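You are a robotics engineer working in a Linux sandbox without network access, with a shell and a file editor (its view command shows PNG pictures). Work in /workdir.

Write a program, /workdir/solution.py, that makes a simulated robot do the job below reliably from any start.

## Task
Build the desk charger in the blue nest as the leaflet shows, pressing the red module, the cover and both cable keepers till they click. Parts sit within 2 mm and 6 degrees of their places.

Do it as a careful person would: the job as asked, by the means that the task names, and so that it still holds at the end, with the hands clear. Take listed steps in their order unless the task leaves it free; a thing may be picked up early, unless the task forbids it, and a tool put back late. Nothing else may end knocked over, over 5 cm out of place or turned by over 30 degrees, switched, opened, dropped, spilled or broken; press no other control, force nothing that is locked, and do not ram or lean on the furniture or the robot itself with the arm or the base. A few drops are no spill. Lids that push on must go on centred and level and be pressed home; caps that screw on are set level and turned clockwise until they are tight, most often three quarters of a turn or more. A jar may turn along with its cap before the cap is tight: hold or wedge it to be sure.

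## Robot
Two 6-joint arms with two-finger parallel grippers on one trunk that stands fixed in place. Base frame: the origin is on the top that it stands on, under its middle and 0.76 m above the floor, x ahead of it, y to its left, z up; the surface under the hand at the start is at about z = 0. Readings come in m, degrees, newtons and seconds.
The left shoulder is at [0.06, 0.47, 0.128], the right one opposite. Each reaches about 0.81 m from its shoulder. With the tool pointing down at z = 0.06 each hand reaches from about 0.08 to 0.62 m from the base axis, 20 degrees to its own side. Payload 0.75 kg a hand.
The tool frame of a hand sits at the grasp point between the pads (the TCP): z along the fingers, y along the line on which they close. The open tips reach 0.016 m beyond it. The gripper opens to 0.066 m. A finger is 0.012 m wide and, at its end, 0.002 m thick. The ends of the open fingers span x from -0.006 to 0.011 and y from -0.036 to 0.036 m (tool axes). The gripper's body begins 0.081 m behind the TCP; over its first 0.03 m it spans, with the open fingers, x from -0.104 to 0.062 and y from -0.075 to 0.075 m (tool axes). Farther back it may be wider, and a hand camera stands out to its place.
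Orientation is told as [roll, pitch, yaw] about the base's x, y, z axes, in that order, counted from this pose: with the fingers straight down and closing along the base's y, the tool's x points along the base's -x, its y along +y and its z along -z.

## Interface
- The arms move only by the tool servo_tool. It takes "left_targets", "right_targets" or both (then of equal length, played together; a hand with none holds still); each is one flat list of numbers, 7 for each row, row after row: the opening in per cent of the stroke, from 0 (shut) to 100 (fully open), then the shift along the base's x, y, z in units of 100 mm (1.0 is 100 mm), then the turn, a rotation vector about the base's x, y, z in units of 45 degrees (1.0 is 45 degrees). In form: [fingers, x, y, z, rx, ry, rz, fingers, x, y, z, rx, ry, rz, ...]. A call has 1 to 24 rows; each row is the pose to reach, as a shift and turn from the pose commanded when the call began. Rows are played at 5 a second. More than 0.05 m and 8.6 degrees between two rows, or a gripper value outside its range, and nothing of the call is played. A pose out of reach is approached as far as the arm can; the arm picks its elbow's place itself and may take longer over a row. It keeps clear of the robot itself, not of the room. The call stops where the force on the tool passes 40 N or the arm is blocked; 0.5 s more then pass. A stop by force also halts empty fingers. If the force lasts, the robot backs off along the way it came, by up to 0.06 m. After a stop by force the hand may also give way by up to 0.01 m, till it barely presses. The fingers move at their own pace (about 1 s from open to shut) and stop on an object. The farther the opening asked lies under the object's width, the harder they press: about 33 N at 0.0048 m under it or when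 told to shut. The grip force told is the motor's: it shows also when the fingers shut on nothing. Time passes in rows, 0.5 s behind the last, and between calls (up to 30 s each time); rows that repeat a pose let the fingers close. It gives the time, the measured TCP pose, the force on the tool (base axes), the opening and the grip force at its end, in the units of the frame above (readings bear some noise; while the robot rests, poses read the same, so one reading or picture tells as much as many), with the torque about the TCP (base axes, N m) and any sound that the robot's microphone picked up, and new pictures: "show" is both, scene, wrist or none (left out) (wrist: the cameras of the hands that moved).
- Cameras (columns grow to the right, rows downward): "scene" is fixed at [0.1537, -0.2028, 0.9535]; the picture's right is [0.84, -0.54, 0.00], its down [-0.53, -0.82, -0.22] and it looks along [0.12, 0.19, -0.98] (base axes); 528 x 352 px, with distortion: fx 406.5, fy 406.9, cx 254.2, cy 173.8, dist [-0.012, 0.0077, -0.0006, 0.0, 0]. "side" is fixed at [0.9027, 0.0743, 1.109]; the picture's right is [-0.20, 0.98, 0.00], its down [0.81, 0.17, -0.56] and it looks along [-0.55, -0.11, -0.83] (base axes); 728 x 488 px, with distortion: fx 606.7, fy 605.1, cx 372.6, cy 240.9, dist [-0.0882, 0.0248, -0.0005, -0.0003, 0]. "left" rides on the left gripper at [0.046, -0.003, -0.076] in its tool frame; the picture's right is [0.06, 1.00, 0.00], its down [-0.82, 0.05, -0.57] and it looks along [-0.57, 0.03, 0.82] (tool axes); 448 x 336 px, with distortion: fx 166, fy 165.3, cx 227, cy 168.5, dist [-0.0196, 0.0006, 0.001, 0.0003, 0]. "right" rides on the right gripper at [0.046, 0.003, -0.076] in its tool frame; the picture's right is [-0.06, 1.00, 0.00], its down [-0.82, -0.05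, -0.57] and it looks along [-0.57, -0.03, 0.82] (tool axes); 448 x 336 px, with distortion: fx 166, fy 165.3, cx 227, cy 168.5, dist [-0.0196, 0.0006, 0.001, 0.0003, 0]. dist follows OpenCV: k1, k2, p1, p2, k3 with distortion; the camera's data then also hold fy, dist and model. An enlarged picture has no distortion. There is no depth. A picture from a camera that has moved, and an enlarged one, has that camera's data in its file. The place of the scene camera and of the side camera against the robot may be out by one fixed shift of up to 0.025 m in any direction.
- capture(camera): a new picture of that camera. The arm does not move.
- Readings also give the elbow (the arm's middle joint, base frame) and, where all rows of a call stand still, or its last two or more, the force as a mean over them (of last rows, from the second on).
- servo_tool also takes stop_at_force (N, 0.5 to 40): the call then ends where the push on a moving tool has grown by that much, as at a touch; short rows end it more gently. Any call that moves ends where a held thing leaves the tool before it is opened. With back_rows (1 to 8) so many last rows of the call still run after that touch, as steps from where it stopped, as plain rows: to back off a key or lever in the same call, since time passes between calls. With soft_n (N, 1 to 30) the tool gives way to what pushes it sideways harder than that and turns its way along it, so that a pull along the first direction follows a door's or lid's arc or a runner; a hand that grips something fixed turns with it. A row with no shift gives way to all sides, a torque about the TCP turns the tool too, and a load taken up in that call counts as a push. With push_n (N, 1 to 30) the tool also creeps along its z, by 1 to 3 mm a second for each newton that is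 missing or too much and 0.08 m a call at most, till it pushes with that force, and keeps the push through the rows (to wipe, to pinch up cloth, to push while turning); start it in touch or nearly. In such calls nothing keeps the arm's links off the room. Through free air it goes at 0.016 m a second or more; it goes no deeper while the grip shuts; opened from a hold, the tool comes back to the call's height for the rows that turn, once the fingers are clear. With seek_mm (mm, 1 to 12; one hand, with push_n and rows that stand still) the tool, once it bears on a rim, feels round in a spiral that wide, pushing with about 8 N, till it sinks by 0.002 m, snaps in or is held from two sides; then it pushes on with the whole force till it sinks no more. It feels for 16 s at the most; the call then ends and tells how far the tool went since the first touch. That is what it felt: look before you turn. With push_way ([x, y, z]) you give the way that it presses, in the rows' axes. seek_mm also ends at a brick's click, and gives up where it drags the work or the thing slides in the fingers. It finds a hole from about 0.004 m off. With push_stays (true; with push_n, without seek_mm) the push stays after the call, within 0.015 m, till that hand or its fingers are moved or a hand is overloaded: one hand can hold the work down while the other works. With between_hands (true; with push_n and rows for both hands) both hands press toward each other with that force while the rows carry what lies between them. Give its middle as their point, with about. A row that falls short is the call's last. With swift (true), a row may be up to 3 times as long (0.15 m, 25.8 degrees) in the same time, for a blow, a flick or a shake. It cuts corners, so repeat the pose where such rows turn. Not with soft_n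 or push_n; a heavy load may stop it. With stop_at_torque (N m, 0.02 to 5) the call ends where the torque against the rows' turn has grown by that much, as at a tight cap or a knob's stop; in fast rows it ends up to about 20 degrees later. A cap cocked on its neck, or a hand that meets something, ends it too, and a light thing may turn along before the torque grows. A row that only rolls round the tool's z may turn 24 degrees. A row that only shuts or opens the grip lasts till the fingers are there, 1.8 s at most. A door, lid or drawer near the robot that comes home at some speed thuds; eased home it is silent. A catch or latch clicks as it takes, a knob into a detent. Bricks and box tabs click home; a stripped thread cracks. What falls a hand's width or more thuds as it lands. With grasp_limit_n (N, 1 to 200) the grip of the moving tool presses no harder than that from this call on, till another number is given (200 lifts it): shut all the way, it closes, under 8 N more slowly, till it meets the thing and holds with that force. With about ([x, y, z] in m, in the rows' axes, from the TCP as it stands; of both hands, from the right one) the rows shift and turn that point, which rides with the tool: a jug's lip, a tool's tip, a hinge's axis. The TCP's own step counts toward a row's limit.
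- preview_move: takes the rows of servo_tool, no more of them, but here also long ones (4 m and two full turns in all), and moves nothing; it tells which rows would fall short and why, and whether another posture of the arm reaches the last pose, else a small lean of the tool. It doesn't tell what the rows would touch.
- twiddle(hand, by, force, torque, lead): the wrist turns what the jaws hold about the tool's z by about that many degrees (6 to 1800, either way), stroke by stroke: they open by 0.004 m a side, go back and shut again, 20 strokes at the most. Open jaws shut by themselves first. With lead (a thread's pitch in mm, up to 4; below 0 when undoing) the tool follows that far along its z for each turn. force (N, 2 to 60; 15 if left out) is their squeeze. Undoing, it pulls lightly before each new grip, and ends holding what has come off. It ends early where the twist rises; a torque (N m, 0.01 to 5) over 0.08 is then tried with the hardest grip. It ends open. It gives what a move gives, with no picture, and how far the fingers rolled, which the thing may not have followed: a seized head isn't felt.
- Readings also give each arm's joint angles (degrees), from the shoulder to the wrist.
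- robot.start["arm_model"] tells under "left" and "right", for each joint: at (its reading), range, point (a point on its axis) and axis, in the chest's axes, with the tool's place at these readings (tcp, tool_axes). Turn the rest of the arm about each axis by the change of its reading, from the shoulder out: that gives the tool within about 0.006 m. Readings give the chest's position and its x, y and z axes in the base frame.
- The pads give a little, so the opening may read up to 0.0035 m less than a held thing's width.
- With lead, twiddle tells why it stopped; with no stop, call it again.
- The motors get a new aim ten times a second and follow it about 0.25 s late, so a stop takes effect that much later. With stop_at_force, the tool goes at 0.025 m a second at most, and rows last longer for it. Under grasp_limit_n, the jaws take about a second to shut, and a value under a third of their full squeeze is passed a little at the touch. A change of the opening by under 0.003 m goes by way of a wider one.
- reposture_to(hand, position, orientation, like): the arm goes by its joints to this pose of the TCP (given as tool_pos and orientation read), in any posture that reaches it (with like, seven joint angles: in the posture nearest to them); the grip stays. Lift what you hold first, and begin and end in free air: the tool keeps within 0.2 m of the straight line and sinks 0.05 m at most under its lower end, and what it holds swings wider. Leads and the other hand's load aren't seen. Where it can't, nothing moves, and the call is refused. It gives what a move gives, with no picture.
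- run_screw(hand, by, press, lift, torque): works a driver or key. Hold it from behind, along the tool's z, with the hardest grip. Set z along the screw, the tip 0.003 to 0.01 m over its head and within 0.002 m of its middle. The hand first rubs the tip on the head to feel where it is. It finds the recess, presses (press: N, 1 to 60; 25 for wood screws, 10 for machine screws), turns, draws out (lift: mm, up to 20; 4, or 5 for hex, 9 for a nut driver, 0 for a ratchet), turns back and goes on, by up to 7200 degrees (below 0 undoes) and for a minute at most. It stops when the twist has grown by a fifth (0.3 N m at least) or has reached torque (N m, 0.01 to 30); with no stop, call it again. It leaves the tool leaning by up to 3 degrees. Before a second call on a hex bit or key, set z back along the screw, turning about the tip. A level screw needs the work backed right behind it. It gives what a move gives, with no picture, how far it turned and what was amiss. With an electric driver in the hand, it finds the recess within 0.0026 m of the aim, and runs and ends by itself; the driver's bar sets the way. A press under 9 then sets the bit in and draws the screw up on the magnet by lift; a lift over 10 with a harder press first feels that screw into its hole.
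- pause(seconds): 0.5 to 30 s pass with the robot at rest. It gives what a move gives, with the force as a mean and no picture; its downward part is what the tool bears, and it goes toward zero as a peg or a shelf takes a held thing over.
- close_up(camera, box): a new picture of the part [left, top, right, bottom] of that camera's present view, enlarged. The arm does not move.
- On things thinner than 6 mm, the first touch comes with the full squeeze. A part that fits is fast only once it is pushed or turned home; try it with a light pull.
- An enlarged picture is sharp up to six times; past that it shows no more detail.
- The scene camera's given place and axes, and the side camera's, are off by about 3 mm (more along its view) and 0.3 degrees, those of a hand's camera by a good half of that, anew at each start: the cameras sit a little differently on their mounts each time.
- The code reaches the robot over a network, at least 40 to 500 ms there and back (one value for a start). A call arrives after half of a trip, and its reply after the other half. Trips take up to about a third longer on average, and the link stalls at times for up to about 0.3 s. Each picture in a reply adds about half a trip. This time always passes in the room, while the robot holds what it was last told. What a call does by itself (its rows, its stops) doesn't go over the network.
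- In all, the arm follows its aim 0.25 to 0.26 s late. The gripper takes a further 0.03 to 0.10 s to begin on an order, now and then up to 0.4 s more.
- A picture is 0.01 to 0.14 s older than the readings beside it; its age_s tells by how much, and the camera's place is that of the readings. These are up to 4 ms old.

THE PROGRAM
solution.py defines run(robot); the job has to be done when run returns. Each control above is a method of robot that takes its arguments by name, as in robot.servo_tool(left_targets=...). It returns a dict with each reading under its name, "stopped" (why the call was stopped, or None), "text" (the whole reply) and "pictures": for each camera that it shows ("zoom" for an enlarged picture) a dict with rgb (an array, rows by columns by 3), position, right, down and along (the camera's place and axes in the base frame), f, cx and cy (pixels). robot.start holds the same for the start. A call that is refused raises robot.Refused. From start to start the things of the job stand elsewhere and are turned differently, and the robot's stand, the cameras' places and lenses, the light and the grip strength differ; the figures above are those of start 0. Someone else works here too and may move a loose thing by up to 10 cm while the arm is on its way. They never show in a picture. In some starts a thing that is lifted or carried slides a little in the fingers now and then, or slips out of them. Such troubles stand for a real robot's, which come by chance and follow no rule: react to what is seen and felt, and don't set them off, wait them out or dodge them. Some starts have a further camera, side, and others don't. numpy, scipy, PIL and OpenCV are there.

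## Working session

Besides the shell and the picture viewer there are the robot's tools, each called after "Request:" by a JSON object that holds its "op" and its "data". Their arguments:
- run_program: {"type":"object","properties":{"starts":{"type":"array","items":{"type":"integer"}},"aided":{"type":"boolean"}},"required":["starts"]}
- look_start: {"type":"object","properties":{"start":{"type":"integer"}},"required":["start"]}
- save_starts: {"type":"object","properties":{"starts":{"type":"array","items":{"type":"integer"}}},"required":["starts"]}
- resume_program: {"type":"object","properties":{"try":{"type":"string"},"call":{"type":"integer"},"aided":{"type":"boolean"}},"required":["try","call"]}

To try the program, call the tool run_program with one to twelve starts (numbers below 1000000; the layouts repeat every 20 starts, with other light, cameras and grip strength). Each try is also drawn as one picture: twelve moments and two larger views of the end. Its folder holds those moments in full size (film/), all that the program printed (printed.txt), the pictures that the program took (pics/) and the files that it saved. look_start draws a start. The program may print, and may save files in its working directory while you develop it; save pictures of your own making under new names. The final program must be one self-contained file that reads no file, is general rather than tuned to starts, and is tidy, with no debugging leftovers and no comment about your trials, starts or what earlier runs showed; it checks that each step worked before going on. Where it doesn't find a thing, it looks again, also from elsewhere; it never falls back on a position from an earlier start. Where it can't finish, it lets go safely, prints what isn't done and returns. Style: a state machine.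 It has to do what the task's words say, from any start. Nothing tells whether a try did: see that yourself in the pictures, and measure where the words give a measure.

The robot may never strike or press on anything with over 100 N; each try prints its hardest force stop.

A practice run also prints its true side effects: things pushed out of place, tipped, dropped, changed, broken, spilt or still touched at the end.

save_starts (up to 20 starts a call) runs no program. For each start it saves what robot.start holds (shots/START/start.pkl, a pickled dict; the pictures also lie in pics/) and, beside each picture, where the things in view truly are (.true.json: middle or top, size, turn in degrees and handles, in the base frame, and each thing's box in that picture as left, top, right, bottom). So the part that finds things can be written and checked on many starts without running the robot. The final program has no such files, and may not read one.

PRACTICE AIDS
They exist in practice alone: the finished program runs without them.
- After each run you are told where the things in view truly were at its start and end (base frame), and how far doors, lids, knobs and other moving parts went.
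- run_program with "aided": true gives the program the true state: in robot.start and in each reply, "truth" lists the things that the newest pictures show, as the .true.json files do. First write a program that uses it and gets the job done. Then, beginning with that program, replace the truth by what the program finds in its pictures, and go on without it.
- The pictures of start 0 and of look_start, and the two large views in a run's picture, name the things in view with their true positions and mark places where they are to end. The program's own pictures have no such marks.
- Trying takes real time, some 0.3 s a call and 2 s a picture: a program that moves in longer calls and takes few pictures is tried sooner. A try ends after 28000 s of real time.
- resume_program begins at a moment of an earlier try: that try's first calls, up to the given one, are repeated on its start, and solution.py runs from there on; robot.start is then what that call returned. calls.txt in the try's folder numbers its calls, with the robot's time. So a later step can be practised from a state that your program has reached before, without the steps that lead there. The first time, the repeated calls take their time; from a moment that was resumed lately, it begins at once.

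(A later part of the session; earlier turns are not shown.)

```bash
cd /workdir; cat src/f_arm.py src/g_belief.py
```

```text
# ---------------------------------------------------------------- the arms

TIP = np.array([2.9, 0.0, 16.0])  # the middle between the fingertips, in the tool frame


class Trouble(Exception):
    """Something did not go as planned."""


class Link:
    """The robot's controls, and a count of the clicks that it has heard."""

    def __init__(self, robot):
        self.robot, self.start, self.clicks = robot, robot.start, 0

    def __call__(self, control, **arguments):
        try:
            reply = getattr(self.robot, control)(**arguments)
        except self.robot.Refused as refusal:
            raise Trouble(f'the robot refused a call ({refusal})') from refusal
        self.clicks += any(sound in str(reply.get('heard')) for sound in ('snap', 'click'))
        return reply


class Arm:
    """One arm: its kinematics, what is known of its errors, and its moves.

    The joints are the heading, the upper arm's lean, the elbow's bend, and the wrist's roll,
    pitch and roll. Goals are true poses of the tool.
    """

    UPPER, FORE, HAND, STROKE = 305.94, 300.0, 199.7, 66.0
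    LOW, HIGH = np.array([-155, -84, 19, -120, 15, -167]), np.array([155, 77, 158, 120, 120, 167])
    # The error of the readings: a fixed part for each joint, two sags, and a part that changes with posture.
    SPREAD = np.array([0.8, 0.8, 0.6, 3.0, 1.2, 3.0, 0.3, 0.3, 0.03, 0.04, 0.05, 0.1, 0.1, 0.12])
    PASSING = slice(8, 14)
    STIFFNESS = np.array([0.75, 4.6, 3.9, 0.4, 1.0, 0.2])  # N m per degree

    def __init__(self, robot, side):
        self.robot, self.side, self.sign = robot, side, 1 if side == 'right' else -1
        self.shoulder = np.array([60.0, -470.0 * self.sign, 128.1])
        self.error, self.slot, self.calibrated = np.zeros(14), None, False
        self.droop, self.friction = np.zeros(6), np.array([0.27, 0.7, 0.3, 0.1, 0.22, 0.27])
        self.take(robot.start)
        self.command, self.adrift, self.opening, self.noted = self.reading, True, self.STROKE, self.joints
        picture = robot.start['pictures'][side]
        self.mount = inv(self.reading) @ camera_pose(picture)
        self.camera = Camera(side, picture, self.mount, self)

    def forward(self, q):
        q = np.moveaxis(np.asarray(q, float), -1, 0)
        waist = spin(Z, q[0])
        upper, fore = waist @ spin(Y, q[1]), waist @ spin(Y, q[1] + q[2])
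        R = fore @ spin(Z, q[3]) @ spin(Y, q[4]) @ spin(Z, q[5])
        return pose(R, self.shoulder + upper[..., 2] * self.UPPER + fore[..., 2] * self.FORE + R[..., 2] * self.HAND)

    def inverse(self, T):
        x, y, z = np.moveaxis(T[..., :3, 3] - T[..., :3, 2] * self.HAND - self.shoulder, -1, 0)
        bend = np.arccos(np.clip((x * x + y * y + z * z - self.UPPER ** 2 - self.FORE ** 2) / (2 * self.UPPER * self.FORE), -1, 1))
        lean = np.arctan2(np.hypot(x, y), z) - np.arctan2(self.FORE * np.sin(bend), self.UPPER + self.FORE * np.cos(bend))
        heading, lean, bend = np.degrees([np.arctan2(y, x), lean, bend])
        M = np.swapaxes(spin(Z, heading) @ spin(Y, lean + bend), -1, -2) @ T[..., :3, :3]
        wrist = np.arctan2(M[..., 1, 2], M[..., 0, 2]), np.arccos(np.clip(M[..., 2, 2], -1, 1)), np.arctan2(M[..., 2, 1], -M[..., 2, 0])
        return np.stack([heading, lean, bend, *np.degrees(wrist)], -1)

    @staticmethod
    def loads(q):
        """How hard the arm's weight pulls on the shoulder and on the elbow, about 1 at full stretch."""
        upper, fore = np.sin(np.radians(q[..., 1])), np.sin(np.radians(q[..., 1] + q[..., 2]))
        return 0.65 * upper + 0.45 * fore, fore

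    def terms(self, q):
        """The matrix that turns the error's parts into errors of the joints."""
        B = np.zeros(q.shape + (14,))
        B[..., :6] = B[..., self.PASSING] = np.eye(6)
        B[..., 1, 6], B[..., 2, 7] = self.loads(q)
        return B

    def true_pose(self, q):
        return self.forward(q + self.terms(q) @ self.error)

    @property
    def pose(self):
        return self.true_pose(self.joints)

    def aim(self, T):
        """The joint readings at which the tool truly has this pose."""
        q = self.inverse(T)
        return q - self.terms(q) @ self.error

    def fingers(self):
        return [Thing(FINGERS[s], shift(0, s * self.width / 2, 0), self) for s in SIDES]

    def slope(self):
        """How the tool's pose depends on the error's parts."""
        q = self.joints + self.terms(self.joints) @ self.error
        here = self.forward(q)
        return np.array([gap(T, here) for T in self.forward(q + 0.01 * np.eye(6))]).T * 100 @ self.terms(q)

    def correct(self, step):
        self.error = self.error + step

    def strain(self, T):
        """A cost for coming near the joints' limits; infinite beyond them."""
        q = self.aim(T)
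        room = np.minimum(q - self.LOW, self.HIGH - q)
        cost = (np.clip(1 - room / (10, 10, 22, 50, 12, 14), 0, 1) ** 2).sum(-1)
        return np.where((room > 0).all(-1), cost, np.inf)

    def take(self, reply):
        def value(name):
            return np.array(reply[f'{self.side}_{name}'], float)

        self.note(pose(Rotation.from_euler('xyz', value('orientation'), degrees=True).as_matrix() @ DOWN, value('tool_pos') * 1000))
        self.width, self.posture = float(value('grip_width')) * 1000, value('joint angles')

    def note(self, reading):
        self.reading, self.joints = reading, self.inverse(reading)

    def offset(self, q):
        """By how much the command has to exceed the joint readings for the arm to stay there."""
        shoulder, elbow = self.loads(q)
        return self.droop + np.multiply.outer(shoulder, (0, -1.3, 0, 0, 0, 0)) + np.multiply.outer(elbow, (0, 0, -0.6, 0, 0, 0))

    def play(self, commands, **options):
        """Runs through commanded poses. Returns why it was stopped, or None."""
        for first in range(0, len(commands), 20):
            chunk = commands[first:first + 20]
            rows = [np.r_[100 * self.opening / self.STROKE, gap(T, self.command) / (100, 100, 100, 45, 45, 45)] for T in chunk]
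            reply = self.robot('servo_tool', **{f'{self.side}_targets': np.ravel(rows).tolist()}, **options)
            self.take(reply)
            self.command = chunk[-1]
            if reply['stopped']:
                self.command, self.adrift = self.reading, True
                return reply['stopped']
        return None

    def levers(self):
        """The levers, in m, by which the joints push the fingertips down."""
        heights = (self.forward(self.joints + np.vstack([np.zeros(6), np.eye(6)])) @ np.r_[TIP, 1])[:, 2]
        return np.degrees(heights[0] - heights[1:]) / 1000

    def follow(self, way, free=True, force=0):
        """Moves through joint readings, leading each joint by its friction, and learns from where it ends.

        free: nothing is to be touched. force: how hard the tool bears down meanwhile.
        """
        way = np.array(way)
        sense = np.clip(np.diff(way, axis=0, prepend=[self.joints]) / 0.02, -1, 1)
        if force:
            sense[:, 1] = 1
        leading = way + sense * self.friction
        aims = np.vstack([leading, leading[-1], way[-1]]) + self.offset(np.vstack([way, way[-1], way[-1]]))
        aims += force * self.levers() / self.STIFFNESS
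        commands, last = [], self.inverse(self.command)
        for q in aims:
            for count in itertools.count(1):
                poses = self.forward(np.linspace(last, q, count + 1))
                if all(np.linalg.norm(A[:3, 3] - B[:3, 3]) < 42 and angle(A @ inv(B)) < 8 for A, B in zip(poses, poses[1:])):
                    break
            commands += list(poses[1:])
            last = q
        if self.play(commands) and free:
            raise Trouble(f'the {self.side} hand was stopped on its way')
        miss, height = way[-1] - self.joints, self.pose[2, 3]
        self.adrift |= free and np.abs(miss).max() > 1.5
        if free and not self.adrift and (height > 60 or height < self.true_pose(way[-1])[2, 3] + 4):
            miss = np.clip(miss, -0.5, 0.5)
            self.droop += 0.25 * miss
            self.friction = np.clip(self.friction + 0.08 * miss * sense[-1], 0.03, 1.2)

    def glide(self, goal, stride=8.0, free=True):
        """Moves the tool along a straight line, stride mm in each row."""
        start = self.pose
        step = gap(goal, start)
        count = int(max(np.linalg.norm(step[:3]) / stride, np.linalg.norm(step[3:]) / 5)) + 1
        self.follow(self.aim(np.array([nudged(start, step * k / count) for k in range(1, count + 1)])), free)

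    def settle(self, goal, tolerance, tries=4):
        """Nudges the tool till it is within the tolerances along the base's axes."""
        for _ in range(tries):
            if (np.abs(gap(goal, self.pose)[:3]) < tolerance).all():
                return
            self.glide(goal)

    def bear_down(self, force):
        """Pushes straight down; the arm has to be in touch, or nearly."""
        levers = self.levers()
        lead = force * levers / self.STIFFNESS + self.friction * np.clip(levers / 0.05, -1, 1)
        aims = np.linspace(self.inverse(self.command), self.joints + self.offset(self.joints) + lead, 5)[1:]
        return self.play(list(self.forward(aims)) + [self.forward(aims[-1])])

    def grip(self, opening, **options):
        self.opening = float(np.clip(opening, 0, self.STROKE))
        self.play([self.command] * 3, **options)

    def anchor(self):
        """Makes the commanded pose a known one again; the hand has to be in free air."""
        T = self.forward(self.joints + self.offset(self.joints))
        orientation = Rotation.from_matrix(T[:3, :3] @ DOWN).as_euler('xyz', degrees=True)
        self.take(self.robot('reposture_to', hand=self.side, position=(T[:3, 3] / 1000).tolist(),
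                             orientation=orientation.tolist(), like=self.posture.tolist()))
        self.command, self.adrift = T, False

    def folded(self, heading):
        """The joints with the hand drawn in, this far round from straight ahead towards the other arm."""
        R = rot(Z * heading * self.sign)
        return self.inverse(pose(R @ DOWN, R @ (200, 0, 0) + self.shoulder * (1, 1, 0) + (0, 0, 200)))


# ---------------------------------------------------------------- what is believed about the room

class Thing:
    """A part, a fixture or a camera. Its local pose is in the base frame, or in its holder's tool frame."""

    def __init__(self, kind, local, holder=None):
        self.kind, self.local, self.holder, self.slot = kind, local, holder, None

    @property
    def pose(self):
        return self.holder.pose @ self.local if self.holder else self.local

    @property
    def middle(self):
        return apply(self.pose, self.kind.model.middle)

    def correct(self, step):
        self.local = nudged(self.local, step)


class Camera(Thing):
    def __init__(self, name, picture, local, holder=None):
        super().__init__(None, local, holder)
        self.name, self.f, self.centre = name, picture['f'], np.array([picture['cx'], picture['cy']])
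        self.shape, self.gain = np.array(picture['rgb'].shape[1::-1]), np.ones(3, np.float32)

    def close_up(self, robot, point, field):
        """An enlarged picture of a field that wide, in mm, round a point."""
        local = apply(inv(self.pose), point)
        size = self.shape * np.clip(field / local[2] * self.f / self.shape[1], 1 / 6, 1)
        corner = np.clip(local[:2] / local[2] * self.f + self.centre - size / 2, 0, self.shape - size)
        return self.enlarged(robot, corner, size)

    def enlarged(self, robot, corner, size):
        picture = robot('close_up', camera=self.name, box=np.r_[corner, corner + size].tolist())['pictures']['zoom']
        return dict(picture, rgb=picture['rgb'] * self.gain)

    def panorama(self, robot, area, resolution):
        """A view of a level area as if the camera looked straight down, joined from enlarged pictures."""
        local = apply(inv(self.pose), area)
        pixels = (local[:, :2] / local[:, 2:] * self.f + self.centre).astype(np.float32)
        low, high = np.maximum(pixels.min(0), 0), np.minimum(pixels.max(0), self.shape)
        size = self.shape / (resolution * local[:, 2].mean() / self.f)
        counts = np.ceil((high - low - 6) / (size - 6)).astype(int)
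        tiles = []
        for corner in itertools.product(*(np.linspace(a, b, n) for a, b, n in zip(low, high - size, counts))):
            frame = outline(*np.c_[corner, corner + size]).astype(np.float32)
            if cv2.intersectConvexConvex(frame, cv2.convexHull(pixels))[0] > 100:
                tiles.append(self.enlarged(robot, np.array(corner), size))
        return top_view(tiles, self, area, resolution)


def top_view(tiles, source, area, resolution):
    """Joins pictures from one camera; rows of the result run along y and columns along x."""
    def lens(picture):
        return np.array([[picture['f'], 0, picture['cx']], [0, picture['f'], picture['cy']], [0, 0, 1]])

    camera = pose(np.c_[Y, X, -Z], source.pose[:3, 3])
    cy, cx, _ = (camera[:3, 3] - area.min(0)) * resolution
    top = dict(f=camera[2, 3] * resolution, cx=cx, cy=cy)
    total = np.zeros((*(np.ptp(area[:, :2], axis=0) * resolution).astype(int), 4), np.float32)
    for tile in tiles:
        fade = np.outer(*(np.minimum(np.arange(n), np.arange(n)[::-1]) for n in tile['rgb'].shape[:2])).astype(np.float32)
        warp = lens(top) @ (inv(camera) @ source.pose)[:3, :3] @ np.linalg.inv(lens(tile))
        total += cv2.warpPerspective(np.dstack([tile['rgb'] * fade[..., None], fade]), warp, total.shape[1::-1])
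    return View(dict(top, rgb=total[..., :3] / (total[..., 3:] + 1e-6)), camera, source)


WORLD = Thing(None, np.eye(4))


class Belief:
    """A Kalman filter over the arms' errors and the poses of the cameras and things."""

    def __init__(self):
        self.members, self.P = [], np.zeros((0, 0))

    def admit(self, member, spread):
        """Takes in an arm or thing, or forgets what was known of it, with these standard deviations."""
        if member.slot is None:
            member.slot = slice(len(self.P), len(self.P) + len(spread))
            self.members.append(member)
            self.P = np.pad(self.P, (0, len(spread)))
        self.P[member.slot], self.P[:, member.slot] = 0, 0
        self.P[member.slot, member.slot] = np.diag(np.square(spread))

    def slope(self, thing, point):
        """How the thing's motion at a point, in the base's axes, depends on the state."""
        J = np.zeros((6, len(self.P)))
        tool = thing.holder.pose if thing.holder else np.eye(4)
        if thing.slot:
            J[:, thing.slot] = lever(point - (tool @ thing.local)[:3, 3]) @ both(tool)
        if thing.holder:
            J[:, thing.holder.slot] = lever(point - tool[:3, 3]) @ thing.holder.slope()
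        return J

    def doubt(self, thing, other, slack=(0,) * 6):
        """The covariance of the thing's pose against the other's, in the base's axes, if it may have moved by the slack."""
        point = thing.pose[:3, 3]
        H = self.slope(thing, point) - self.slope(other, point)
        axes = lever(point - thing.middle) @ both(thing.holder.pose if thing.holder else np.eye(4))
        return H @ self.P @ H.T + axes @ np.diag(np.square(slack)) @ axes.T

    def relate(self, thing, other, T, info):
        """Takes in that the thing has pose T if the other is where it is believed to be."""
        start = other.pose
        relative, moved = inv(start) @ T, np.zeros(len(self.P))
        for _ in range(3):
            now, frame = thing.pose, other.pose
            axes = both(start @ inv(frame))
            H = axes @ (self.slope(thing, now[:3, 3]) - self.slope(other, now[:3, 3]))
            gain = self.P @ H.T @ np.linalg.solve(np.eye(6) + info @ H @ self.P @ H.T, info)
            step = gain @ (axes @ gap(frame @ relative, now) + H @ moved) - moved
            for member in self.members:
                member.correct(step[member.slot])
            moved += step
            if np.abs(step).max() < 0.3:
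                break
        self.P -= gain @ H @ self.P
        self.P = (self.P + self.P.T) / 2

    def assume(self, thing, other, T, spread):
        """As relate, with a standard deviation for each of the other's axes."""
        axes = both(other.pose)
        self.relate(thing, other, T, axes @ np.diag(1 / np.square(spread)) @ axes.T)

    def loosen(self, things, spread):
        """Allows that the things have moved together by about that much."""
        G = np.zeros((len(self.P), 6))
        centre = apply(things[0].local, things[0].kind.model.middle)
        for thing in things:
            G[thing.slot] = lever(thing.local[:3, 3] - centre) * spread
        self.P += G @ G.T

    def age(self, arm):
        """Lets the part of the arm's error that changes with posture fade as the arm moves."""
        kept = np.exp(-np.linalg.norm(arm.joints - arm.noted) / 60)
        rows = np.arange(len(self.P))[arm.slot][arm.PASSING]
        arm.error[arm.PASSING] *= kept
        self.P[rows] *= kept
        self.P[:, rows] *= kept
        self.P[rows, rows] += (1 - kept ** 2) * arm.SPREAD[arm.PASSING] ** 2
        arm.noted = arm.joints

    def hand(self, thing, holder):
        """Passes a thing to an arm, or with None to the room."""
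        self.age(holder or thing.holder)
        T = thing.pose
        before = self.slope(thing, T[:3, 3])
        thing.holder, thing.local = holder, inv(holder.pose) @ T if holder else T
        after = self.slope(thing, T[:3, 3])
        own = after[:, thing.slot].copy()
        after[:, thing.slot] = 0
        A = np.eye(len(self.P))
        A[thing.slot] = np.linalg.solve(own, before - after)
        self.P = A @ self.P @ A.T

    def sight(self, view, camera, thing, slack=(0,) * 6):
        """Finds a thing in a view near where it is believed to be, or within the slack of that.

        Returns its pose, the share of its edges found and the information in them.
        """
        model, T = thing.kind.model, thing.pose
        scale = view.f / view.project(thing.middle)[1]
        doubt = self.doubt(thing, camera, slack) + np.diag([0.01, 0.01, 0.01, 0.02, 0.02, 0.02])
        ray, centred = unit(thing.middle - view.camera[:3, 3]), lever(thing.middle - T[:3, 3])
        across = (np.eye(3) - np.outer(ray, ray)) @ centred[:3]
        blur = scale * np.sqrt(np.trace(across @ doubt @ across.T) / 2 + np.trace(doubt[3:, 3:]) * (0.004 * model.size) ** 2)
        prior, fine = (T, np.linalg.inv(6 * doubt)), (2.5, 1.6, 1.0)
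        if blur > 0.2 * scale * model.size:
            T = Matcher(view, 110 / (scale * model.size)).best(model, T, 3 * blur)[1]
        widths = [w for w in (14, 9, 6, 4) if w < min(1.3 * blur, 0.04 * scale * model.size)] + list(fine)
        found = [fit(model, T, [view], widths, prior)]
        if blur > 2.5:
            found += [fit(model, anneal(model, prior[0], view, doubt, seed), [view], fine, prior) for seed in range(1 + 2 * (blur > 6))]
        return max(found, key=lambda result: result[1] - 0.004 * gap(result[0], prior[0]) @ (6 * prior[1]) @ gap(result[0], prior[0]))

    def surprise(self, thing, other, T, info, slack=(0,) * 6):
        """How far a measured pose is from the believed one, in standard deviations."""
        miss = gap(T, thing.pose)
        return float(np.sqrt(abs(miss @ np.linalg.solve(np.eye(6) + info @ self.doubt(thing, other, slack), info @ miss))))


def tempered(info, model, T, eye):
    """The information of a fit, less what is lost because the model is not exact."""
    middle = apply(T, model.middle)
    ray = middle - eye
    floor = np.zeros((6, 6))
    floor[:3, :3] = (0.1 ** 2 + (0.0005 * np.linalg.norm(ray)) ** 2) * np.eye(3) + np.outer(ray, ray) * (0.25 / model.size) ** 2
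    floor[3:, 3:] = (np.eye(3) - 0.7 * np.outer(unit(ray), unit(ray))) * (30 / model.size) ** 2
    floor = lever(T[:3, 3] - middle) @ floor @ lever(T[:3, 3] - middle).T
    return np.linalg.solve(np.eye(6) + info @ floor, info)
```

```bash
cd /workdir; cat src/h_plan.py src/c_parts.py
```

```text
# ---------------------------------------------------------------- room to move

def rim(x, y, z, spacing):
    """Points round a level rectangle."""
    xs, ys = (np.linspace(a, b, int(abs(b - a) / spacing) + 2) for a, b in (x, y))
    return [(u, v, z) for u in xs for v in ys if u in x or v in y]


@functools.lru_cache(maxsize=None)
def finger_points(opening):
    """Points on both fingers' ends, in the tool frame."""
    points = []
    for back in (0, 2.5, 5, 8, 12, 17, 23, 30):
        x, y = (-2.2 - 0.367 * back, 7.9 + 0.192 * back), (0.1 * back, 1.7 + 0.442 * back)
        points += rim(x, y, 16 - back, 4 + 0.25 * back)
    points = np.array(points) + (0, opening / 2, 0)
    return np.vstack([points, points * (1, -1, 1)]).astype(np.float32)


@functools.lru_cache(maxsize=None)
def body_points(opening):
    """Points on the fingers' roots, the gripper, its camera and the wrist."""
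    half = opening / 2
    points = rim((-18, 16), (-half - 20, half + 20), -24, 14) + rim((-26, 22), (-half - 26, half + 26), -42, 14)
    points += rim((-34, 33), (-half - 28, half + 28), -62, 16) + rim((-22, 27), (-75, 75), -76, 16)
    points += rim((32, 62), (-24, 24), -68, 14) + rim((32, 64), (-24, 24), -92, 14)
    points += rim((-104, -30), (-25, 25), -91, 16) + rim((-116, 40), (-25, 25), -112, 24) + rim((-116, 40), (-35, 35), -148, 24)
    return np.array(points + rim((-40, 40), (-40, 40), -220, 40), np.float32)


class Room:
    """How high the known things stand over each square millimetre of the table, and how high the clutter may."""

    CORNER, SHAPE = np.array([-150, -600]), (850, 1200)
    LEVELS = (0, TRAY_TOP, NEST_FLOOR + 7, NEST_FLOOR + 20, NEST_FLOOR + 36)

    def __init__(self, tray, things, clutter):
        self.heights = np.zeros(self.SHAPE, np.float32)
        self.fill(apply(tray.pose, tray.kind.model.hull), TRAY_TOP)
        for thing in things:
            self.draw(thing)
        self.clutter = clutter
        self.far, self.side = apply(tray.pose, tray.kind.model.hull)[:, 0].max(), tray.middle[1]
        self.grown = {}

    def lower(self, depth):
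        self.heights -= depth
        self.grown.clear()

    @classmethod
    def cells(cls, points):
        return np.clip((points[..., :2] - cls.CORNER).astype(np.int32), 0, np.array(cls.SHAPE, np.int32) - 1)

    def fill(self, points, height):
        cv2.fillConvexPoly(self.heights, cv2.convexHull(self.cells(points)[:, ::-1].copy()), height)

    def draw(self, thing):
        points = apply(thing.pose, np.vstack([thing.kind.model.skin, thing.kind.model.point]))
        cells = self.cells(points)
        low, high = cells.min(0), cells.max(0) + 1
        patch = np.zeros(high - low + 8, np.float32)
        np.maximum.at(patch, tuple((cells - low + 4).T), points[:, 2].astype(np.float32))
        gaps = np.ones((1 + 2 * round(thing.kind.spacing * 1.4),) * 2)
        area = self.heights[low[0]:high[0], low[1]:high[1]]
        np.maximum(area, cv2.morphologyEx(patch, cv2.MORPH_CLOSE, gaps)[4:-4, 4:-4], out=area)

    def height(self, points, margin=0, wary=False):
        """The greatest height within the margin of each point; if wary, with the clutter."""
        if (margin, wary) not in self.grown:
            heights = np.where(self.clutter > 0, np.maximum(self.heights, self.clutter), self.heights) if wary else self.heights
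            self.grown[margin, wary] = cv2.dilate(heights, cv2.getStructuringElement(cv2.MORPH_ELLIPSE, (2 * margin + 1,) * 2))
        cells = self.cells(points)
        return self.grown[margin, wary][cells[..., 0], cells[..., 1]]

    def floors(self, place, reach):
        """The levels on which a thing near the place may lie."""
        around = place[:2] + np.vstack([circle(0, 0, share * reach, 8) for share in (1, 0.6, 0.3)])
        return sorted({min(self.LEVELS, key=lambda level: abs(level - height)) for height in self.height(around)})

    def buries(self, model, T):
        """Whether a thing in this pose would be sunk into what is there."""
        points = apply(T, model.skin[::3])
        return np.mean(points[:, 2] < self.height(points) - 5) > 0.12

    def bears(self, model, T):
        """Whether a thing could be at rest in this pose: neither buried nor hovering."""
        points = apply(T, model.skin[::3])
        over = points[:, 2] - self.height(points)
        lowest = points[:, 2] < points[:, 2].min() + 7
        return over.min() < 6 and np.mean(over[lowest] < 11) > 0.3 and not self.buries(model, T)

    def fence(self, points):
        """How far points are from the pole, from the leaflet behind the tray and from the feeder to its right."""
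        x, y, z = np.moveaxis(points, -1, 0)
        return np.minimum.reduce([np.hypot(x, y) - 58, self.far + 54 + 0.48 * z - x, np.maximum(y - self.side + 415, 340 - x)])

    def clearance(self, world, margin, wary=False):
        """For each row of points, how far its lowest is over what stands there."""
        return (world[..., 2] - self.height(world, margin, wary)).min(-1)

    def cost(self, tools, openings):
        """The cost of having the gripper at each of these poses, with each of the openings in turn."""
        body = placed(tools, body_points(max(openings)))
        known, wary = self.clearance(body, 5), self.clearance(body, 5, True)
        cost = np.where((known > 4) & (self.fence(body).min(1) > 0), np.clip(1 - wary / 15, 0, 1) + 6 * (wary < 2), np.inf)
        for opening in openings:
            fit_so_far = np.flatnonzero(np.isfinite(cost))
            fingers = placed(tools[fit_so_far], finger_points(opening))
            tight, wary, roomy = self.clearance(fingers, 1), self.clearance(fingers, 1, True), self.clearance(fingers, 3, True)
            extra = 0.3 * np.clip(1 - tight / 3, 0, 1) + 0.4 * (roomy < 0) + np.clip(-wary, 0, 3) * 3
            cost[fit_so_far] += np.where((tight > 0.2) & (self.fence(fingers).min(1) > -5), extra / len(openings), np.inf)
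        return cost


def placed(poses, points):
    """The points as they lie for each pose."""
    poses = poses.astype(np.float32)
    return points @ np.swapaxes(poses[:, :3, :3], 1, 2) + poses[:, None, :3, 3]


def route(arm, goal, room, load=()):
    """Joint readings that lead to the goal's, well over all that is in the way; load holds points on what is carried."""
    opening = round(max(arm.width, arm.opening))
    points = np.vstack([finger_points(opening)[::3], body_points(opening), np.reshape(load, (-1, 3))]).astype(np.float32)
    between = [arm.folded(70)] if (abs(arm.joints[0]) > 110) != (abs(goal[0]) > 110) else []
    options = []
    for rises in sorted(itertools.product((0, 2, 4, 7, 10, 14, 20), repeat=2), key=sum):
        first, last = (q - (0, rise, 0, 0, 0, 0) for q, rise in zip((arm.joints, goal), rises))
        corners = [first, *between, last]
        fine = np.vstack([np.linspace(a, b, int(np.abs(b - a).max() / 1.5) + 2) for a, b in zip(corners, corners[1:])])
        world = placed(arm.true_pose(fine), points)
        fence = room.fence(world).min(1)
        spare = min((world[..., 2] - room.height(world, 10, True)).min() - 16, fence.min() - min(fence[0] - 2, fence[-1] - 2, 10))
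        options.append((spare, [first] * 3 * bool(rises[0]) + between + [last] * 3 * bool(rises[1]) + [goal]))
        if spare >= 0:
            break
    return max(options, key=lambda option: option[0])[1]


# ---------------------------------------------------------------- choosing grasps

class Grasps:
    """The ways to hold one kind of thing: the tool's poses in its frame, the widths and the costs."""

    def __init__(self, kind):
        pad = np.array([(x, 0, z) for x in np.linspace(-1.7, 7.4, 10) for z in np.linspace(7.5, 15.5, 9)])
        at_tip = pad[:, 2] > 13
        poses, widths, areas, costs = [], [], [], []
        for axis, (low, high, patches, *risk) in kind.faces.items():
            closing, others = np.eye(3)[axis], np.delete(np.arange(3), axis)
            anchors = np.array(kind.anchors, float)
            anchors[:, axis] = (low + high) / 2
            for side, swing in itertools.product(SIDES, range(0, 360, 15)):
                approach = rot(closing * swing) @ np.eye(3)[others[1]]
                R = np.c_[np.cross(side * closing, approach), side * closing, approach]
                for anchor, along, across in itertools.product(np.unique(anchors, axis=0), np.arange(-6, 6.1, 1.5), (-3, 0, 3)):
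                    T = pose(R, anchor + R @ ((across, 0, along) - TIP))
                    u, v = apply(T, pad)[:, others].T
                    on = np.any([(u > u0) & (u < u1) & (v > v0) & (v < v1) for u0, u1, v0, v1 in patches], axis=0)
                    if on[at_tip].sum() >= 5:
                        poses.append(T), widths.append(high - low)
                        costs.append(0.05 * (abs(across) + 6 - along + max(np.linalg.norm(anchor - anchors[0]) - 3, 0)) + sum(risk))
                        areas.append(on.sum() + on[at_tip].sum())
        area = np.array(areas) / max(areas)
        keep = area > 0.3
        self.poses, self.widths = np.array(poses)[keep], np.array(widths)[keep]
        self.costs = (4 * (1 - area) ** 2 + costs)[keep]
        self.kind = kind

    def opening(self, width, spare):
        return round(min(width + spare, Arm.STROKE))

    def costs_at(self, arm, T, room, seated=False):
        """For each grasp, the cost of using it on the thing at T, and the tool's pose for that."""
        costs, tools = np.full(len(self.poses), np.inf), np.zeros_like(self.poses)
        spare = SEAT_SPARE if seated else PICK_SPARE
        for twin in self.kind.twins:
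            options = T @ twin @ self.poses
            lean = np.degrees(np.arccos(np.clip(-options[:, 2, 2], -1, 1)))
            slant = np.degrees(np.arccos(options[:, 2, :3] @ unit(arm.mount[:3, 3] - TIP)))
            cost = np.where(lean < 62, (lean / 45) ** 2 * (0.5 + 3 * seated) + seated * (np.maximum(slant - 35, 0) / 35) ** 2, np.inf)
            upright = np.flatnonzero(np.isfinite(cost))
            cost[upright] += np.maximum(arm.strain(options[upright]), arm.strain(shift(0, 0, 25) @ options[upright]))
            for width in np.unique(self.widths):
                open_to = np.flatnonzero((cost < costs) & (self.widths == width))
                if len(open_to):
                    cost[open_to] += room.cost(options[open_to], (round(width), self.opening(width, spare)))
            better = cost < costs
            costs[better], tools[better] = cost[better], options[better]
        return costs, tools


@functools.lru_cache(maxsize=None)
def grasps_of(kind):
    return Grasps(kind)


PICK_SPARE, SEAT_SPARE = 9, 5
Plan = collections.namedtuple('Plan', 'cost arm grip width goal final')


def free_spots(room, kind, near):
    """Places on the bare table where a part may be put down on the way."""
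    grid = np.stack(np.mgrid[150:330:10, -260:261:10], -1).reshape(-1, 2)
    taken = ((room.heights > room.heights.min() + 1) | (room.clutter > 0)).astype(np.uint8)
    cells = room.cells(grid)
    space = cv2.distanceTransform(1 - taken, cv2.DIST_L2, 5)[cells[:, 0], cells[:, 1]] - kind.model.size / 2
    spots = []
    for wish in near:
        merit = np.minimum(space, 55) - 0.15 * np.linalg.norm(grid - wish[:2], axis=1) - 200 * (space < 8)
        if all(np.linalg.norm(grid[merit.argmax()] - spot) > 40 for spot in spots):
            spots.append(grid[merit.argmax()])
    return spots


def plan_transfer(arms, kind, start, seats, room, penalties=lambda arm, tools: 0):
    """The cheapest next move of a part towards one of its seats, or None.

    penalties(arm, tools) adds what earlier attempts have taught about taking it from the start.
    """
    grasps = grasps_of(kind)
    picks, onward = {}, {}
    for arm in arms:
        costs, tools = grasps.costs_at(arm, start, room)
        picks[arm] = costs + grasps.costs + penalties(arm, tools), tools
        onward[arm] = [(*grasps.costs_at(arm, seat, room, seated=True), True) for seat in seats]

    def cheapest():
        options = []
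        for arm, (pick, tools) in picks.items():
            for costs, goals, final in onward[arm]:
                k = (pick + costs).argmin()
                options.append(Plan(pick[k] + costs[k], arm, inv(start) @ tools[k], grasps.widths[k],
                                    goals[k] @ inv(tools[k]) @ start, final))
        return min(options, key=lambda plan: plan.cost)

    if cheapest().cost > 2.5:
        wishes = [start[:3, 3], seats[0][:3, 3], np.array([240, 0])]
        stops = [kind.resting(R, spot, 0) for spot in free_spots(room, kind, wishes) for R in lying_ways(kind, 30, kind.stands)]
        tables = {arm: [grasps.costs_at(arm, T, room) for T in stops] for arm in arms}
        handling = {arm: np.array([costs for costs, _ in tables[arm]]) for arm in arms}
        rest = {arm: np.min([costs for costs, _, _ in onward[arm]], axis=0) for arm in arms}
        for _ in range(3):
            from_stop = 1.5 + np.min([(handling[arm] + grasps.costs + rest[arm]).min(1) for arm in arms], axis=0)
            rest = {arm: np.minimum(rest[arm], (handling[arm] + from_stop[:, None]).min(0)) for arm in arms}
        for arm in arms:
            onward[arm] += [(costs + later, goals, False) for (costs, goals), later in zip(tables[arm], from_stop)]
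    plan = cheapest()
    return plan if np.isfinite(plan.cost) else None


def vantage(arm, point, distance, room, earlier=(), opening=Arm.STROKE):
    """A tool pose whose camera sees the point from that far, if possible from another side than the earlier rays."""
    heading = np.degrees(np.arctan2(*(point - arm.shoulder)[1::-1]))
    R = np.array([rot(Z * heading) @ rot(Y * -lean) @ rot(Z * roll) @ rot(Y * tip) @ DOWN
                  for lean in (0, 12, 24, 36, 48) for roll in range(-160, 161, 20) for tip in (-12, 0, 12)])
    sight = unit(np.array([-0.3, 0.0, 1.0]))
    tools = pose(R, point - R @ (arm.mount[:3, 3] + distance * sight))
    rays = R @ sight
    slant = np.degrees(np.arccos(-rays[:, 2]))
    cost = arm.strain(tools) + ((slant - (26 if distance < 200 else 10)) / 20) ** 2 + np.abs(arm.aim(tools) - arm.joints)[:, 3:].max(1) / 250
    for ray in earlier:
        cost += 3 * np.clip(1 - np.degrees(np.arccos(np.clip(rays @ ray, -1, 1))) / 42, 0, 1)
    lines = point - rays[:, None] * np.arange(22.0, 80, 4)[:, None]
    cost += 2 * (room.clearance(lines, 4, True) < 4)
    hand = placed(tools, np.vstack([finger_points(round(opening))[::3], body_points(round(opening))]))
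    cost[(room.clearance(hand, 8, True) < 12) | (room.fence(hand).min(1) < 7)] = np.inf
    return tools[cost.argmin()] if np.isfinite(cost.min()) else None


# ---------------------------------------------------------------- the things of the job

SIDES = (-1, 1)
NEST_FLOOR, TRAY_TOP = 16.0, 12.0


def nest_solids():
    pocket = outline(56.6, 29.5, 4.9)
    return [box(80, 45, (0, 12.3), 'steel', fillet=0.4), box(68.45, 39.35, (12.3, 21), 'navy', 4.1, fillet=0.4),
            loft([(pocket, NEST_FLOOR), (pocket, 21)], None), loft([(pocket, 17.6), (outline(58.2, 31.2, 4.9), 21)], None)]


def tray_solids():
    return [box(175, 100, (0, TRAY_TOP), 'steel', 8, fillet=0.5)]


def housing_solids():
    solids = [box(56, 29, (0, 20), 'white', 4.65, fillet=0.5), box(53.1, 26.1, (6.3, 20), None, 2.3),
              box(39.3, 26.1, (3.2, 6.3), None), box((-56, -53.1), 11.05, (6.3, 20), None)]
    for s in SIDES:
        solids += [box((53.1, 56), (4.55 * s, 21.55 * s), (6.3, 20), None), box(34.85, (15.85 * s, 22.25 * s), (3.2, 6.3), 'white')]
    return solids + [lathe(31.1 * s, -18, [(1.95, 6.3), (1.95, 10.9), (0.55, 14.8)], 'white', 12) for s in SIDES]


def board_solids():
    holes = [(-31, -18, 2.4), (31, -18, 2.4), (27, 4, 2.4), (-1, -10, 1.45), (-1, 10, 1.45)]
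    chips = [(-16, 18, 3, 1.5, 'black'), (21, -12, 2, 2, 'black'), (-18, -18, 2.5, 2, 'black'),
             (12, 18, 0.85, 1.5, 'gold'), (29, -9, 0.8, 1.5, 'gold'), (-10, -18, 0.8, 1.5, 'gold')]
    solids = [box(36, 23, (0, 1.6), 'green', 2.1)]
    solids += [box((x - a, x + a), (y - a, y + a), (0, 1.6), None) for x, y, a in holes]
    solids += [box((x - a, x + a), (y - b, y + b), (1.6, 2.2), colour) for x, y, a, b, colour in chips]
    solids += [box((-28.9, -13.1), (5.4 * s, 10.9 * s), (1.6, 20.85), 'yellow', fillet=1) for s in SIDES]
    solids += [box((-31.85, -10.15), 5.4, (1.6, 21.25), 'black'), box((9.5, 16.5), 11.95, (1.6, 6.55), 'black'),
               box((11.62, 14.38), 9.55, (1.6, 6.55), None)]
    for x in (-31, 22, 31):
        solids += [lathe(x, 18, [(3.3, 1.6), (3.3, 12.5)], 'black', 16, fillet=0.5),
                   lathe(x, 18, [(2.9, 12.2), (2.9, 12.5)], 'metal', 16, paint=True)]
    return solids


def guide_solids():
    return [lathe(0, 0, [(6, 3.9), (6, 26)], 'mint', 24, fillet=0.4), lathe(0, 0, [(0.65, 0), (1.85, 2.7), (1.85, 3.9)], 'mint pin', 12),
            lathe(0, 0, [(2.5, 26), (2.5, 27.6), (0.85, 32)], 'mint tip', 12)]


def cooler_solids():
    fins = [box((1.35 * s, 5 * s), (y - 0.73, y + 0.73), (4, 26), 'metal') for s in SIDES for y in np.linspace(-14.27, 14.27, 7)]
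    return [box(1.35, 15, (4, 26), 'metal')] + fins + [lathe(0, 10 * s, [(0.2, 0), (1, 2.3), (1, 4)], 'metal pin', 10) for s in SIDES]


def module_solids():
    return [box(2.95, 13, (18.1, 22), 'red', fillet=0.4), box(0.8, 13, (4.5, 18.1), 'red'), box(0.8, 9.1, (0, 4.5), 'gold')] + [
        box((0.8 * s, 2.7 * s), 8, (4.7, 16.8), 'black') for s in SIDES]


def block_solids(colour, half):
    return [box((-9.05, 3.92), half, (0, 21), colour, fillet=0.3), box((3.92, 7.7), half - 2.37, (0, 21), colour),
            box((7.7, 9.05), half, (0, 21), colour, fillet=0.3)] + [
        box((-8.2, -4.47), (3.17 * s, 4.95 * s), (20.7, 21), 'brass pad', paint=True) for s in SIDES]


def cover_solids():
    solids = [box(56, 29, (2.6, 18), 'white', 4.9, fillet=0.6), box(53.6, 26.6, (0, 16), None, 2.7), box(40, 25.8, (0, 16), 'white'),
              box((-56, -53.6), 10.9, (0, 11), None), box((23.7, 30.4), (0.65, 7.35), (16, 18), None)]
    solids += [box((53.6, 56), (4.6 * s, 21.4 * s), (0, 11), None) for s in SIDES]
    return solids + [box((x - 2.7, x + 2.7), 5.25, (16, 18), None) for x in (-32, -8)]


def keeper_solids():
    return [box(7, 13, (2.95, 16), 'grey', 3.05, fillet=0.3), box(2.25, 4.9, (0, 2.95), 'grey peg', fillet=0.4),
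            box(7, 0.96, (12, 16), None), loft([(circle(0, 12, 2.5, 14), x) for x in (-7, 7)], None, axis=0)]


def finger_solids(s):
    return [loft([(outline((-2.2, 7.9), (0.1 * s, 1.7 * s)), 16), (outline((-21.3, 17.9), (5.4 * s, 24.7 * s)), -36)], 'black')]


class Kind:
    """What is known about one sort of thing, in its own frame; z is up when it is fitted.

    rests: its axes that may point up when it lies loose.
    stands: those on which it may be put down on the way.
    turns: how many times it looks the same in a full turn about z.
    faces: for each axis along which the fingers may close, where the two faces are and
        their flat patches (u0, u1, v0, v1) in the two other axes, and a cost if they are risky.
    anchors: the points that the fingers may aim at, the best first.
    waist: the height about which it looks much the same when turned over.
    contrast: how well its edges show where the light is poor.
    """

    def __init__(self, solids, spacing, cell, rests=(Z,), stands=(Z,), turns=1, faces=None, anchors=(), waist=None, contrast=1.0):
        self.solids, self.spacing, self.cell = solids, spacing, cell
        self.rests, self.stands, self.faces, self.anchors, self.contrast = rests, stands, faces, anchors, contrast
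        self.twins = np.array([turn(Z, 360 * k / turns) for k in range(turns)])
        self.flips = [] if waist is None else [shift(0, 0, 2 * waist) @ turn(axis, 180) for axis in (X, Y)[:1 + (turns == 1)]]

    def model(self):
        return Model(self.solids, self.spacing, self.cell)

    def resting(self, R, place, floor):
        """The pose that has this rotation, its middle over the place and its lowest point on the floor."""
        middle = R @ self.model.middle
        return pose(R, (place[0] - middle[0], place[1] - middle[1], floor - (self.model.hull @ R[2]).min()))


def block_kind(colour, half):
    sides = (Z, X, -X, Y, -Y, -Z)
    return Kind(block_solids(colour, half), 1.0, 0.4, sides, sides, anchors=[(0, 0, 10.5)], waist=10.5,
                faces={0: (-9.05, 9.05, [(-half, half, 0, 21)]), 1: (-half, half, [(-9, 4, 0, 21), (7.7, 9, 0, 21)]),
                       2: (0, 21, [(-9, 9, -half, half)])})


NEST = Kind(nest_solids(), 2.5, 0.7, turns=2)
TRAY = Kind(tray_solids(), 3.0, 2.0, turns=2)
FINGERS = {s: Kind(finger_solids(s), 1.2, 0.7) for s in SIDES}
HOUSING = Kind(housing_solids(), 2.0, 0.6, faces={1: (-29, 29, [(-50, 50, 0, 20)])},
               anchors=[(x, 0, 10) for x in (0, -20, 20, -38, 38)])
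BOARD = Kind(board_solids(), 1.5, 0.5, anchors=[(-21, 0, 11)],
             faces={0: (-31.85, -10.15, [(-5.4, 5.4, 2, 21)]), 1: (-10.9, 10.9, [(-28.5, -13.5, 2, 20.5)])})
GUIDE = Kind(guide_solids(), 1.0, 0.4, (Z, X), (X,), 24, {1: (-6, 6, [(-4, 4, 4, 26)])}, [(0, 0, 17)], 15, 0.55)
COOLER = Kind(cooler_solids(), 1.2, 0.3, (X, Z, Y, -Z), (X, Y, -Z), 2,
              {0: (-5, 5, [(-15, 15, 4, 26)]), 1: (-15, 15, [(-5, 5, 4, 26)]), 2: (4, 26, [(-5, 5, -8, 8)])}, [(0, 0, 15)], 15)
MODULE = Kind(module_solids(), 1.0, 0.3, (X, Z, -Z), (X,), 2,
              {1: (-13, 13, [(-3, 3, 18, 22), (-1, 1, 4.5, 18)]), 2: (0, 22, [(-0.8, 0.8, -9, 9)], 4)}, [(0, 0, 15), (0, 0, 18)])
INLET, ORANGE_PORT, BLUE_PORT = block_kind('black', 13), block_kind('orange', 10.5), block_kind('blue', 10.5)
COVER = Kind(cover_solids(), 2.0, 0.6, faces={1: (-29, 29, [(-50, 50, 3, 18)])}, anchors=[(0, 0, 10)])
KEEPER = Kind(keeper_solids(), 1.0, 0.4, (Z, X, Y, -Z), (Z, X, Y, -Z), 2,
              {0: (-7, 7, [(-10, 10, 3, 16)]), 1: (-13, 13, [(-4.5, 4.5, 3, 16)])}, [(0, 0, 9.5)], 9.5)
SHELLS = (HOUSING, COVER)

# The leaflet's steps. seat is the part's pose in its base and sink how far it goes down after it
# first meets the base. press is the spot, in its own frame, that is pushed till it clicks, and
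# proud how high over its seat it may stand before that.
Step = collections.namedtuple('Step', 'name kind base seat sink press proud', defaults=[None, 0.0])
STEPS = [
    Step('lower housing', HOUSING, 'nest', shift(0, 0, NEST_FLOOR), 4.6),
    Step('main board', BOARD, 'lower housing', shift(0, 0, 6.7), 8.3),
    Step('light guide', GUIDE, 'main board', shift(27, 4, -2.3), 3.9),
    Step('cooling block', COOLER, 'main board', shift(-1, 0, -2.4), 4),
    Step('red module', MODULE, 'main board', shift(13, 0, 2), 4.5, (0, 0, 22), 4.0),
    Step('mains inlet', INLET, 'lower housing', shift(-48.6, 0, 6.8) @ turn(Z, 180), 13.2),
    Step('orange port block', ORANGE_PORT, 'lower housing', shift(48.6, -13.1, 6.8), 13.2),
    Step('blue port block', BLUE_PORT, 'lower housing', shift(48.6, 13.1, 6.8), 13.2),
    Step('top cover', COVER, 'lower housing', shift(0, 0, 17.8), 6.6, (5, 0, 18), 4.0),
    Step('first cable keeper', KEEPER, 'top cover', shift(-8, 0, 15.05), 2.95, (0, 0, 16), 2.4),
    Step('second cable keeper', KEEPER, 'top cover', shift(-32, 0, 15.05), 2.95, (0, 0, 16), 2.4),
]
```

```bash
cd /workdir; cat dev/harness.py; cat dev/lg.sh; cat dev/tr.py; ls runs/027_start211 | head; grep -v '^ ' runs/027_start211/printed.txt | head -40
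```

```text
# ================= development harness (not part of the final program)
import pickle, os, sys, time, io, json, traceback
from PIL import Image
np.set_printoptions(precision=2, suppress=True, linewidth=200)

LOGF = open('log.txt', 'w', buffering=1)
def log(*a): print(*a, file=LOGF)
_print = print
def print(*a, **k):
    _print(*a, **k)
    if 'file' not in k: _print('>>', *a, file=LOGF)
KINDS = {k: v for k, v in globals().items() if isinstance(v, Kind)}; KINDS.update(FP=FINGERS[1], FM=FINGERS[-1])
KNAME = {id(v): k for k, v in KINDS.items()}
def nm(t): return KNAME.get(id(t.kind), 'cam')
class Counted:
    def __init__(s, r): s.r, s.n, s.start, s.Refused, s.truth, s.pics, s.clock = r, 0, r.start, r.Refused, {}, 0, 0; s.see(r.start)
    def see(s, rep):
        s.clock = rep.get('clock', s.clock); s.last = rep
        names = {t['name'] for t in rep.get('truth', [])}
        for n in names: s.truth[n] = [t for t in rep['truth'] if t['name'] == n]
    def __getattr__(s, k):
        f = getattr(s.r, k)
        def g(**kw):
            rep = f(**kw); s.n += 1; s.see(rep)
            if rep.get('stopped'): log('   STOPPED', s.n, rep['stopped'])
            snd = {k: v for k, v in rep.items() if 'sound' in k or 'hear' in k}
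            if snd: log('   SOUND', s.n, snd)
            return rep
        return g
def overlay(view, thing, T, ok):
    if not hasattr(view, 'im'): return
    c = Contour(view, thing.kind.model, T, 1500)
    if len(c.index) > 5:
        c.lay(T); c.search(4)
        for p, v in zip(c.pixels, c.support()):
            x, y = int(round(p[0])), int(round(p[1]))
            if 0 <= x < view.im.shape[1] and 0 <= y < view.im.shape[0]: view.im[y, x] = ((0, 255, 255) if v > 0.35 else (255, 0, 255)) if ok else (255, 0, 0)
    Image.fromarray(view.im).save(view.name + 'o.png')
def wrap(cls, name):
    def deco(f):
        old = getattr(cls, name)
        def new(*a, **k): return f(old, *a, **k)
        new.__name__ = name
        setattr(cls, name, new)
    return deco
os.makedirs('v', exist_ok=True)
@wrap(Camera, 'close_up')
def _(old, cam, *a):
    p = old(cam, *a); ROBOT.pic = p; return p
@wrap(Bench, 'picture')
def _(old, b, point, field):
    v = old(b, point, field); v.name = 'v/%04d' % ROBOT.n; v.im = np.clip(ROBOT.pic['rgb'], 0, 255).astype(np.uint8); Image.fromarray(v.im).save(v.name + '.png')
    with open(v.name + '.pkl', 'wb') as f:
        pickle.dump(dict(f=v.f, centre=v.centre, camera=v.camera, tool=b.arm.pose, width=b.arm.width, side=b.arm.side, q=b.arm.joints,
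                         things=[(nm(t), t.pose, bool(t.holder), t in b.fitted.values()) for t in [b.tray, b.nest] + b.parts], truth=ROBOT.last.get('truth')), f)
    return v
SEEN = []
@wrap(Belief, 'sight')
def _(old, *a, **k):
    r = old(*a, **k); SEEN.append(r); return r
@wrap(Belief, 'surprise')
def _(old, *a):
    r = old(*a); Belief.last = r; return r
@wrap(Bench, 'track')
def _(old, b, view, thing, *a, **k):
    SEEN.clear(); Belief.last = -1
    before = thing.pose
    ok = old(b, view, thing, *a, **k)
    T = max(SEEN, key=lambda r: r[1])[0]
    log('   track', getattr(view, 'name', 'v/top')[2:], nm(thing), 'OK' if ok else 'NO', 'sup', np.array([r[1] for r in SEEN]), 'inn', gap(T, before), 'z %.1f' % Belief.last)
    overlay(view, thing, T, ok)
    return ok
@wrap(Bench, 'adopt')
def _(old, b, thing, views, seen):
    old(b, thing, views, seen); T = thing.pose; overlay(views[-1], thing, seen[-1].T, True)
    log('   adopt', views[-1].name[2:], nm(thing), thing.middle, 'yaw %.1f tilt %.1f' % (yaw_of(T), tilt_of(T)), 'sup', np.array([s.support for s in seen]), 'z', np.array([apply(s.T, thing.kind.model.middle)[2] for s in seen]))
@wrap(Arm, 'take')
def _(old, arm, reply):
    old(arm, reply); arm.force = np.array(reply[arm.side + '_ft_force'], float)
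@wrap(Arm, 'anchor')
def _(old, arm):
    T = arm.reading; old(arm); log('   anchor', ROBOT.n, arm.side, gap(arm.reading, T))
@wrap(Arm, 'follow')
def _(old, arm, way, free=True, *a, **k):
    q0 = arm.joints; r = old(arm, way, free, *a, **k)
    log('     mv', ROBOT.n, arm.side[0], 'free' if free else 'cont', 'to', arm.pose[:3, 3], 'miss', gap(arm.pose, arm.true_pose(np.array(way[-1])))[:3], 'F', arm.force, 'w %.1f' % arm.width)
    if not r: MOVES.write(json.dumps([arm.side, list(q0), list(way[-1]), list(arm.joints), list(arm.inverse(arm.command)), list(arm.friction), len(way), free, list(arm.force), list(ROBOT.last[arm.side + '_ft_torque'])]) + '\n')
    return r
MOVES = open('moves.txt', 'w', buffering=1)
Job_misfit = Job.misfit
@wrap(Job, 'misfit')
def _(old, job, *a):
    r = old(job, *a); log('   misfit', r); return r
@wrap(Job, 'choose')
def _(old, job):
    r = old(job); p = job.plan
    if r.__name__ != 'pick': return r
    log('   plan %.2f' % p.cost, p.arm.side, 'w', p.width, 'final' if p.final else 'stage', 'lean %.0f/%.0f' % (180 - tilt_of(job.part.pose @ p.grip), 180 - tilt_of(p.goal @ p.grip)), 'tip', apply(p.grip, TIP), 'goal', p.goal[:3, 3])
    return r
@wrap(Camera, 'panorama')
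def _(old, cam, *a):
    v = old(cam, *a); ROBOT.pano = 'v/%04d' % ROBOT.n; Image.fromarray(np.clip(v.picture['rgb'], 0, 255).astype(np.uint8)).save(ROBOT.pano + 'p.jpg', quality=92); return v
@wrap(Bench, 'enter')
def _(old, b, part, T, cam):
    old(b, part, T, cam); log('   enter', nm(part), part.middle.round(0), 'yaw %.0f tilt %.0f' % (yaw_of(T), tilt_of(T)))
@wrap(Bench, 'lose')
def _(old, b, part):
    old(b, part); log('   lose', nm(part), part.middle.round(0))
@wrap(Bench, 'find_nest')
def _(old, b, *a):
    T = b.nest.pose; old(b, *a); log('   nest', b.nest.middle, 'moved', gap(b.nest.pose, T))
@wrap(Arm, 'bear_down')
def _(old, arm, f):
    r = old(arm, f); log('   bear', f, arm.pose[:3, 3], 'F', arm.force); return r
def run(robot):
    global ROBOT
    ROBOT = Counted(robot)
    t0 = time.time()
    def spy(name):
        old = getattr(Job, name)
        def new(job):
            log('STATE', ROBOT.n, job.step.name, name, 't=%.0f real=%.0f' % (ROBOT.clock, time.time() - t0))
            if len(job.bench.fitted) >= CONFIG.get('until', 99) or time.time() - t0 > CONFIG.get('limit', 3000): return None
            return old(job)
        new.__name__ = name
        setattr(Job, name, new)
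    for name in STATES: spy(name)
    for k in sorted(map(int, str(CONFIG.get('skip', '')).replace('_', ' ').split()), reverse=True): del STEPS[k]
    job = Job(ROBOT)
    try: job.run()
    except Exception as e: log(traceback.format_exc()); print('CRASH', repr(e)[:150])
    print('END done', len(job.bench.fitted), 'calls', ROBOT.n, 't=%.0f real=%.0f cpu=%.0f' % (ROBOT.clock, time.time() - t0, time.process_time()))
STATES = 'survey find choose pick carry put_down align insert press check accept recover review finish give_up search inspect'.split()
#!/bin/bash
# lg.sh run from_call lines
awk -v n=$2 '/^STATE/ && $2>=n {c=1} c' /workdir/runs/$1/log.txt | grep -v "^left\|^right\|^chest" | sed -E 's/ +/ /g; s/\[ /[/g; s/ \]/]/g' | cut -c1-${4:-130} | head -${3:-40}
# truth timeline of one thing: tr.py run name
import pickle,glob,sys
last=None
for f in sorted(glob.glob(f'/workdir/runs/{sys.argv[1]}/v/*.pkl')):
    d=pickle.load(open(f,'rb'))
    c=[([round(1000*x) for x in t['centre']],t['yaw'],t.get('tilt')) for t in d['truth'] or [] if t['name'].startswith(sys.argv[2])]
    key=[(x[0],x[2]) for x in c]
    if c and (last is None or len(last)!=len(key) or any(max(abs(a-b) for a,b in zip(p[0],q[0]))>1 or abs(p[1]-q[1])>2 for p,q in zip(key,last))): print(f[-8:-4],c,end='; '); last=key
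print()
log.txt
moves.txt
pics
printed.txt
solution.py
v
cooling block: its place is not where it was
cooling block: it does not go in
cooling block: it does not go in
cooling block: it does not go in
Not fitted: cooling block, red module, mains inlet, orange port block, blue port block, top cover, first cable keeper, second cable keeper
END done 3 calls 1239 t=3202 real=3407 cpu=215
```

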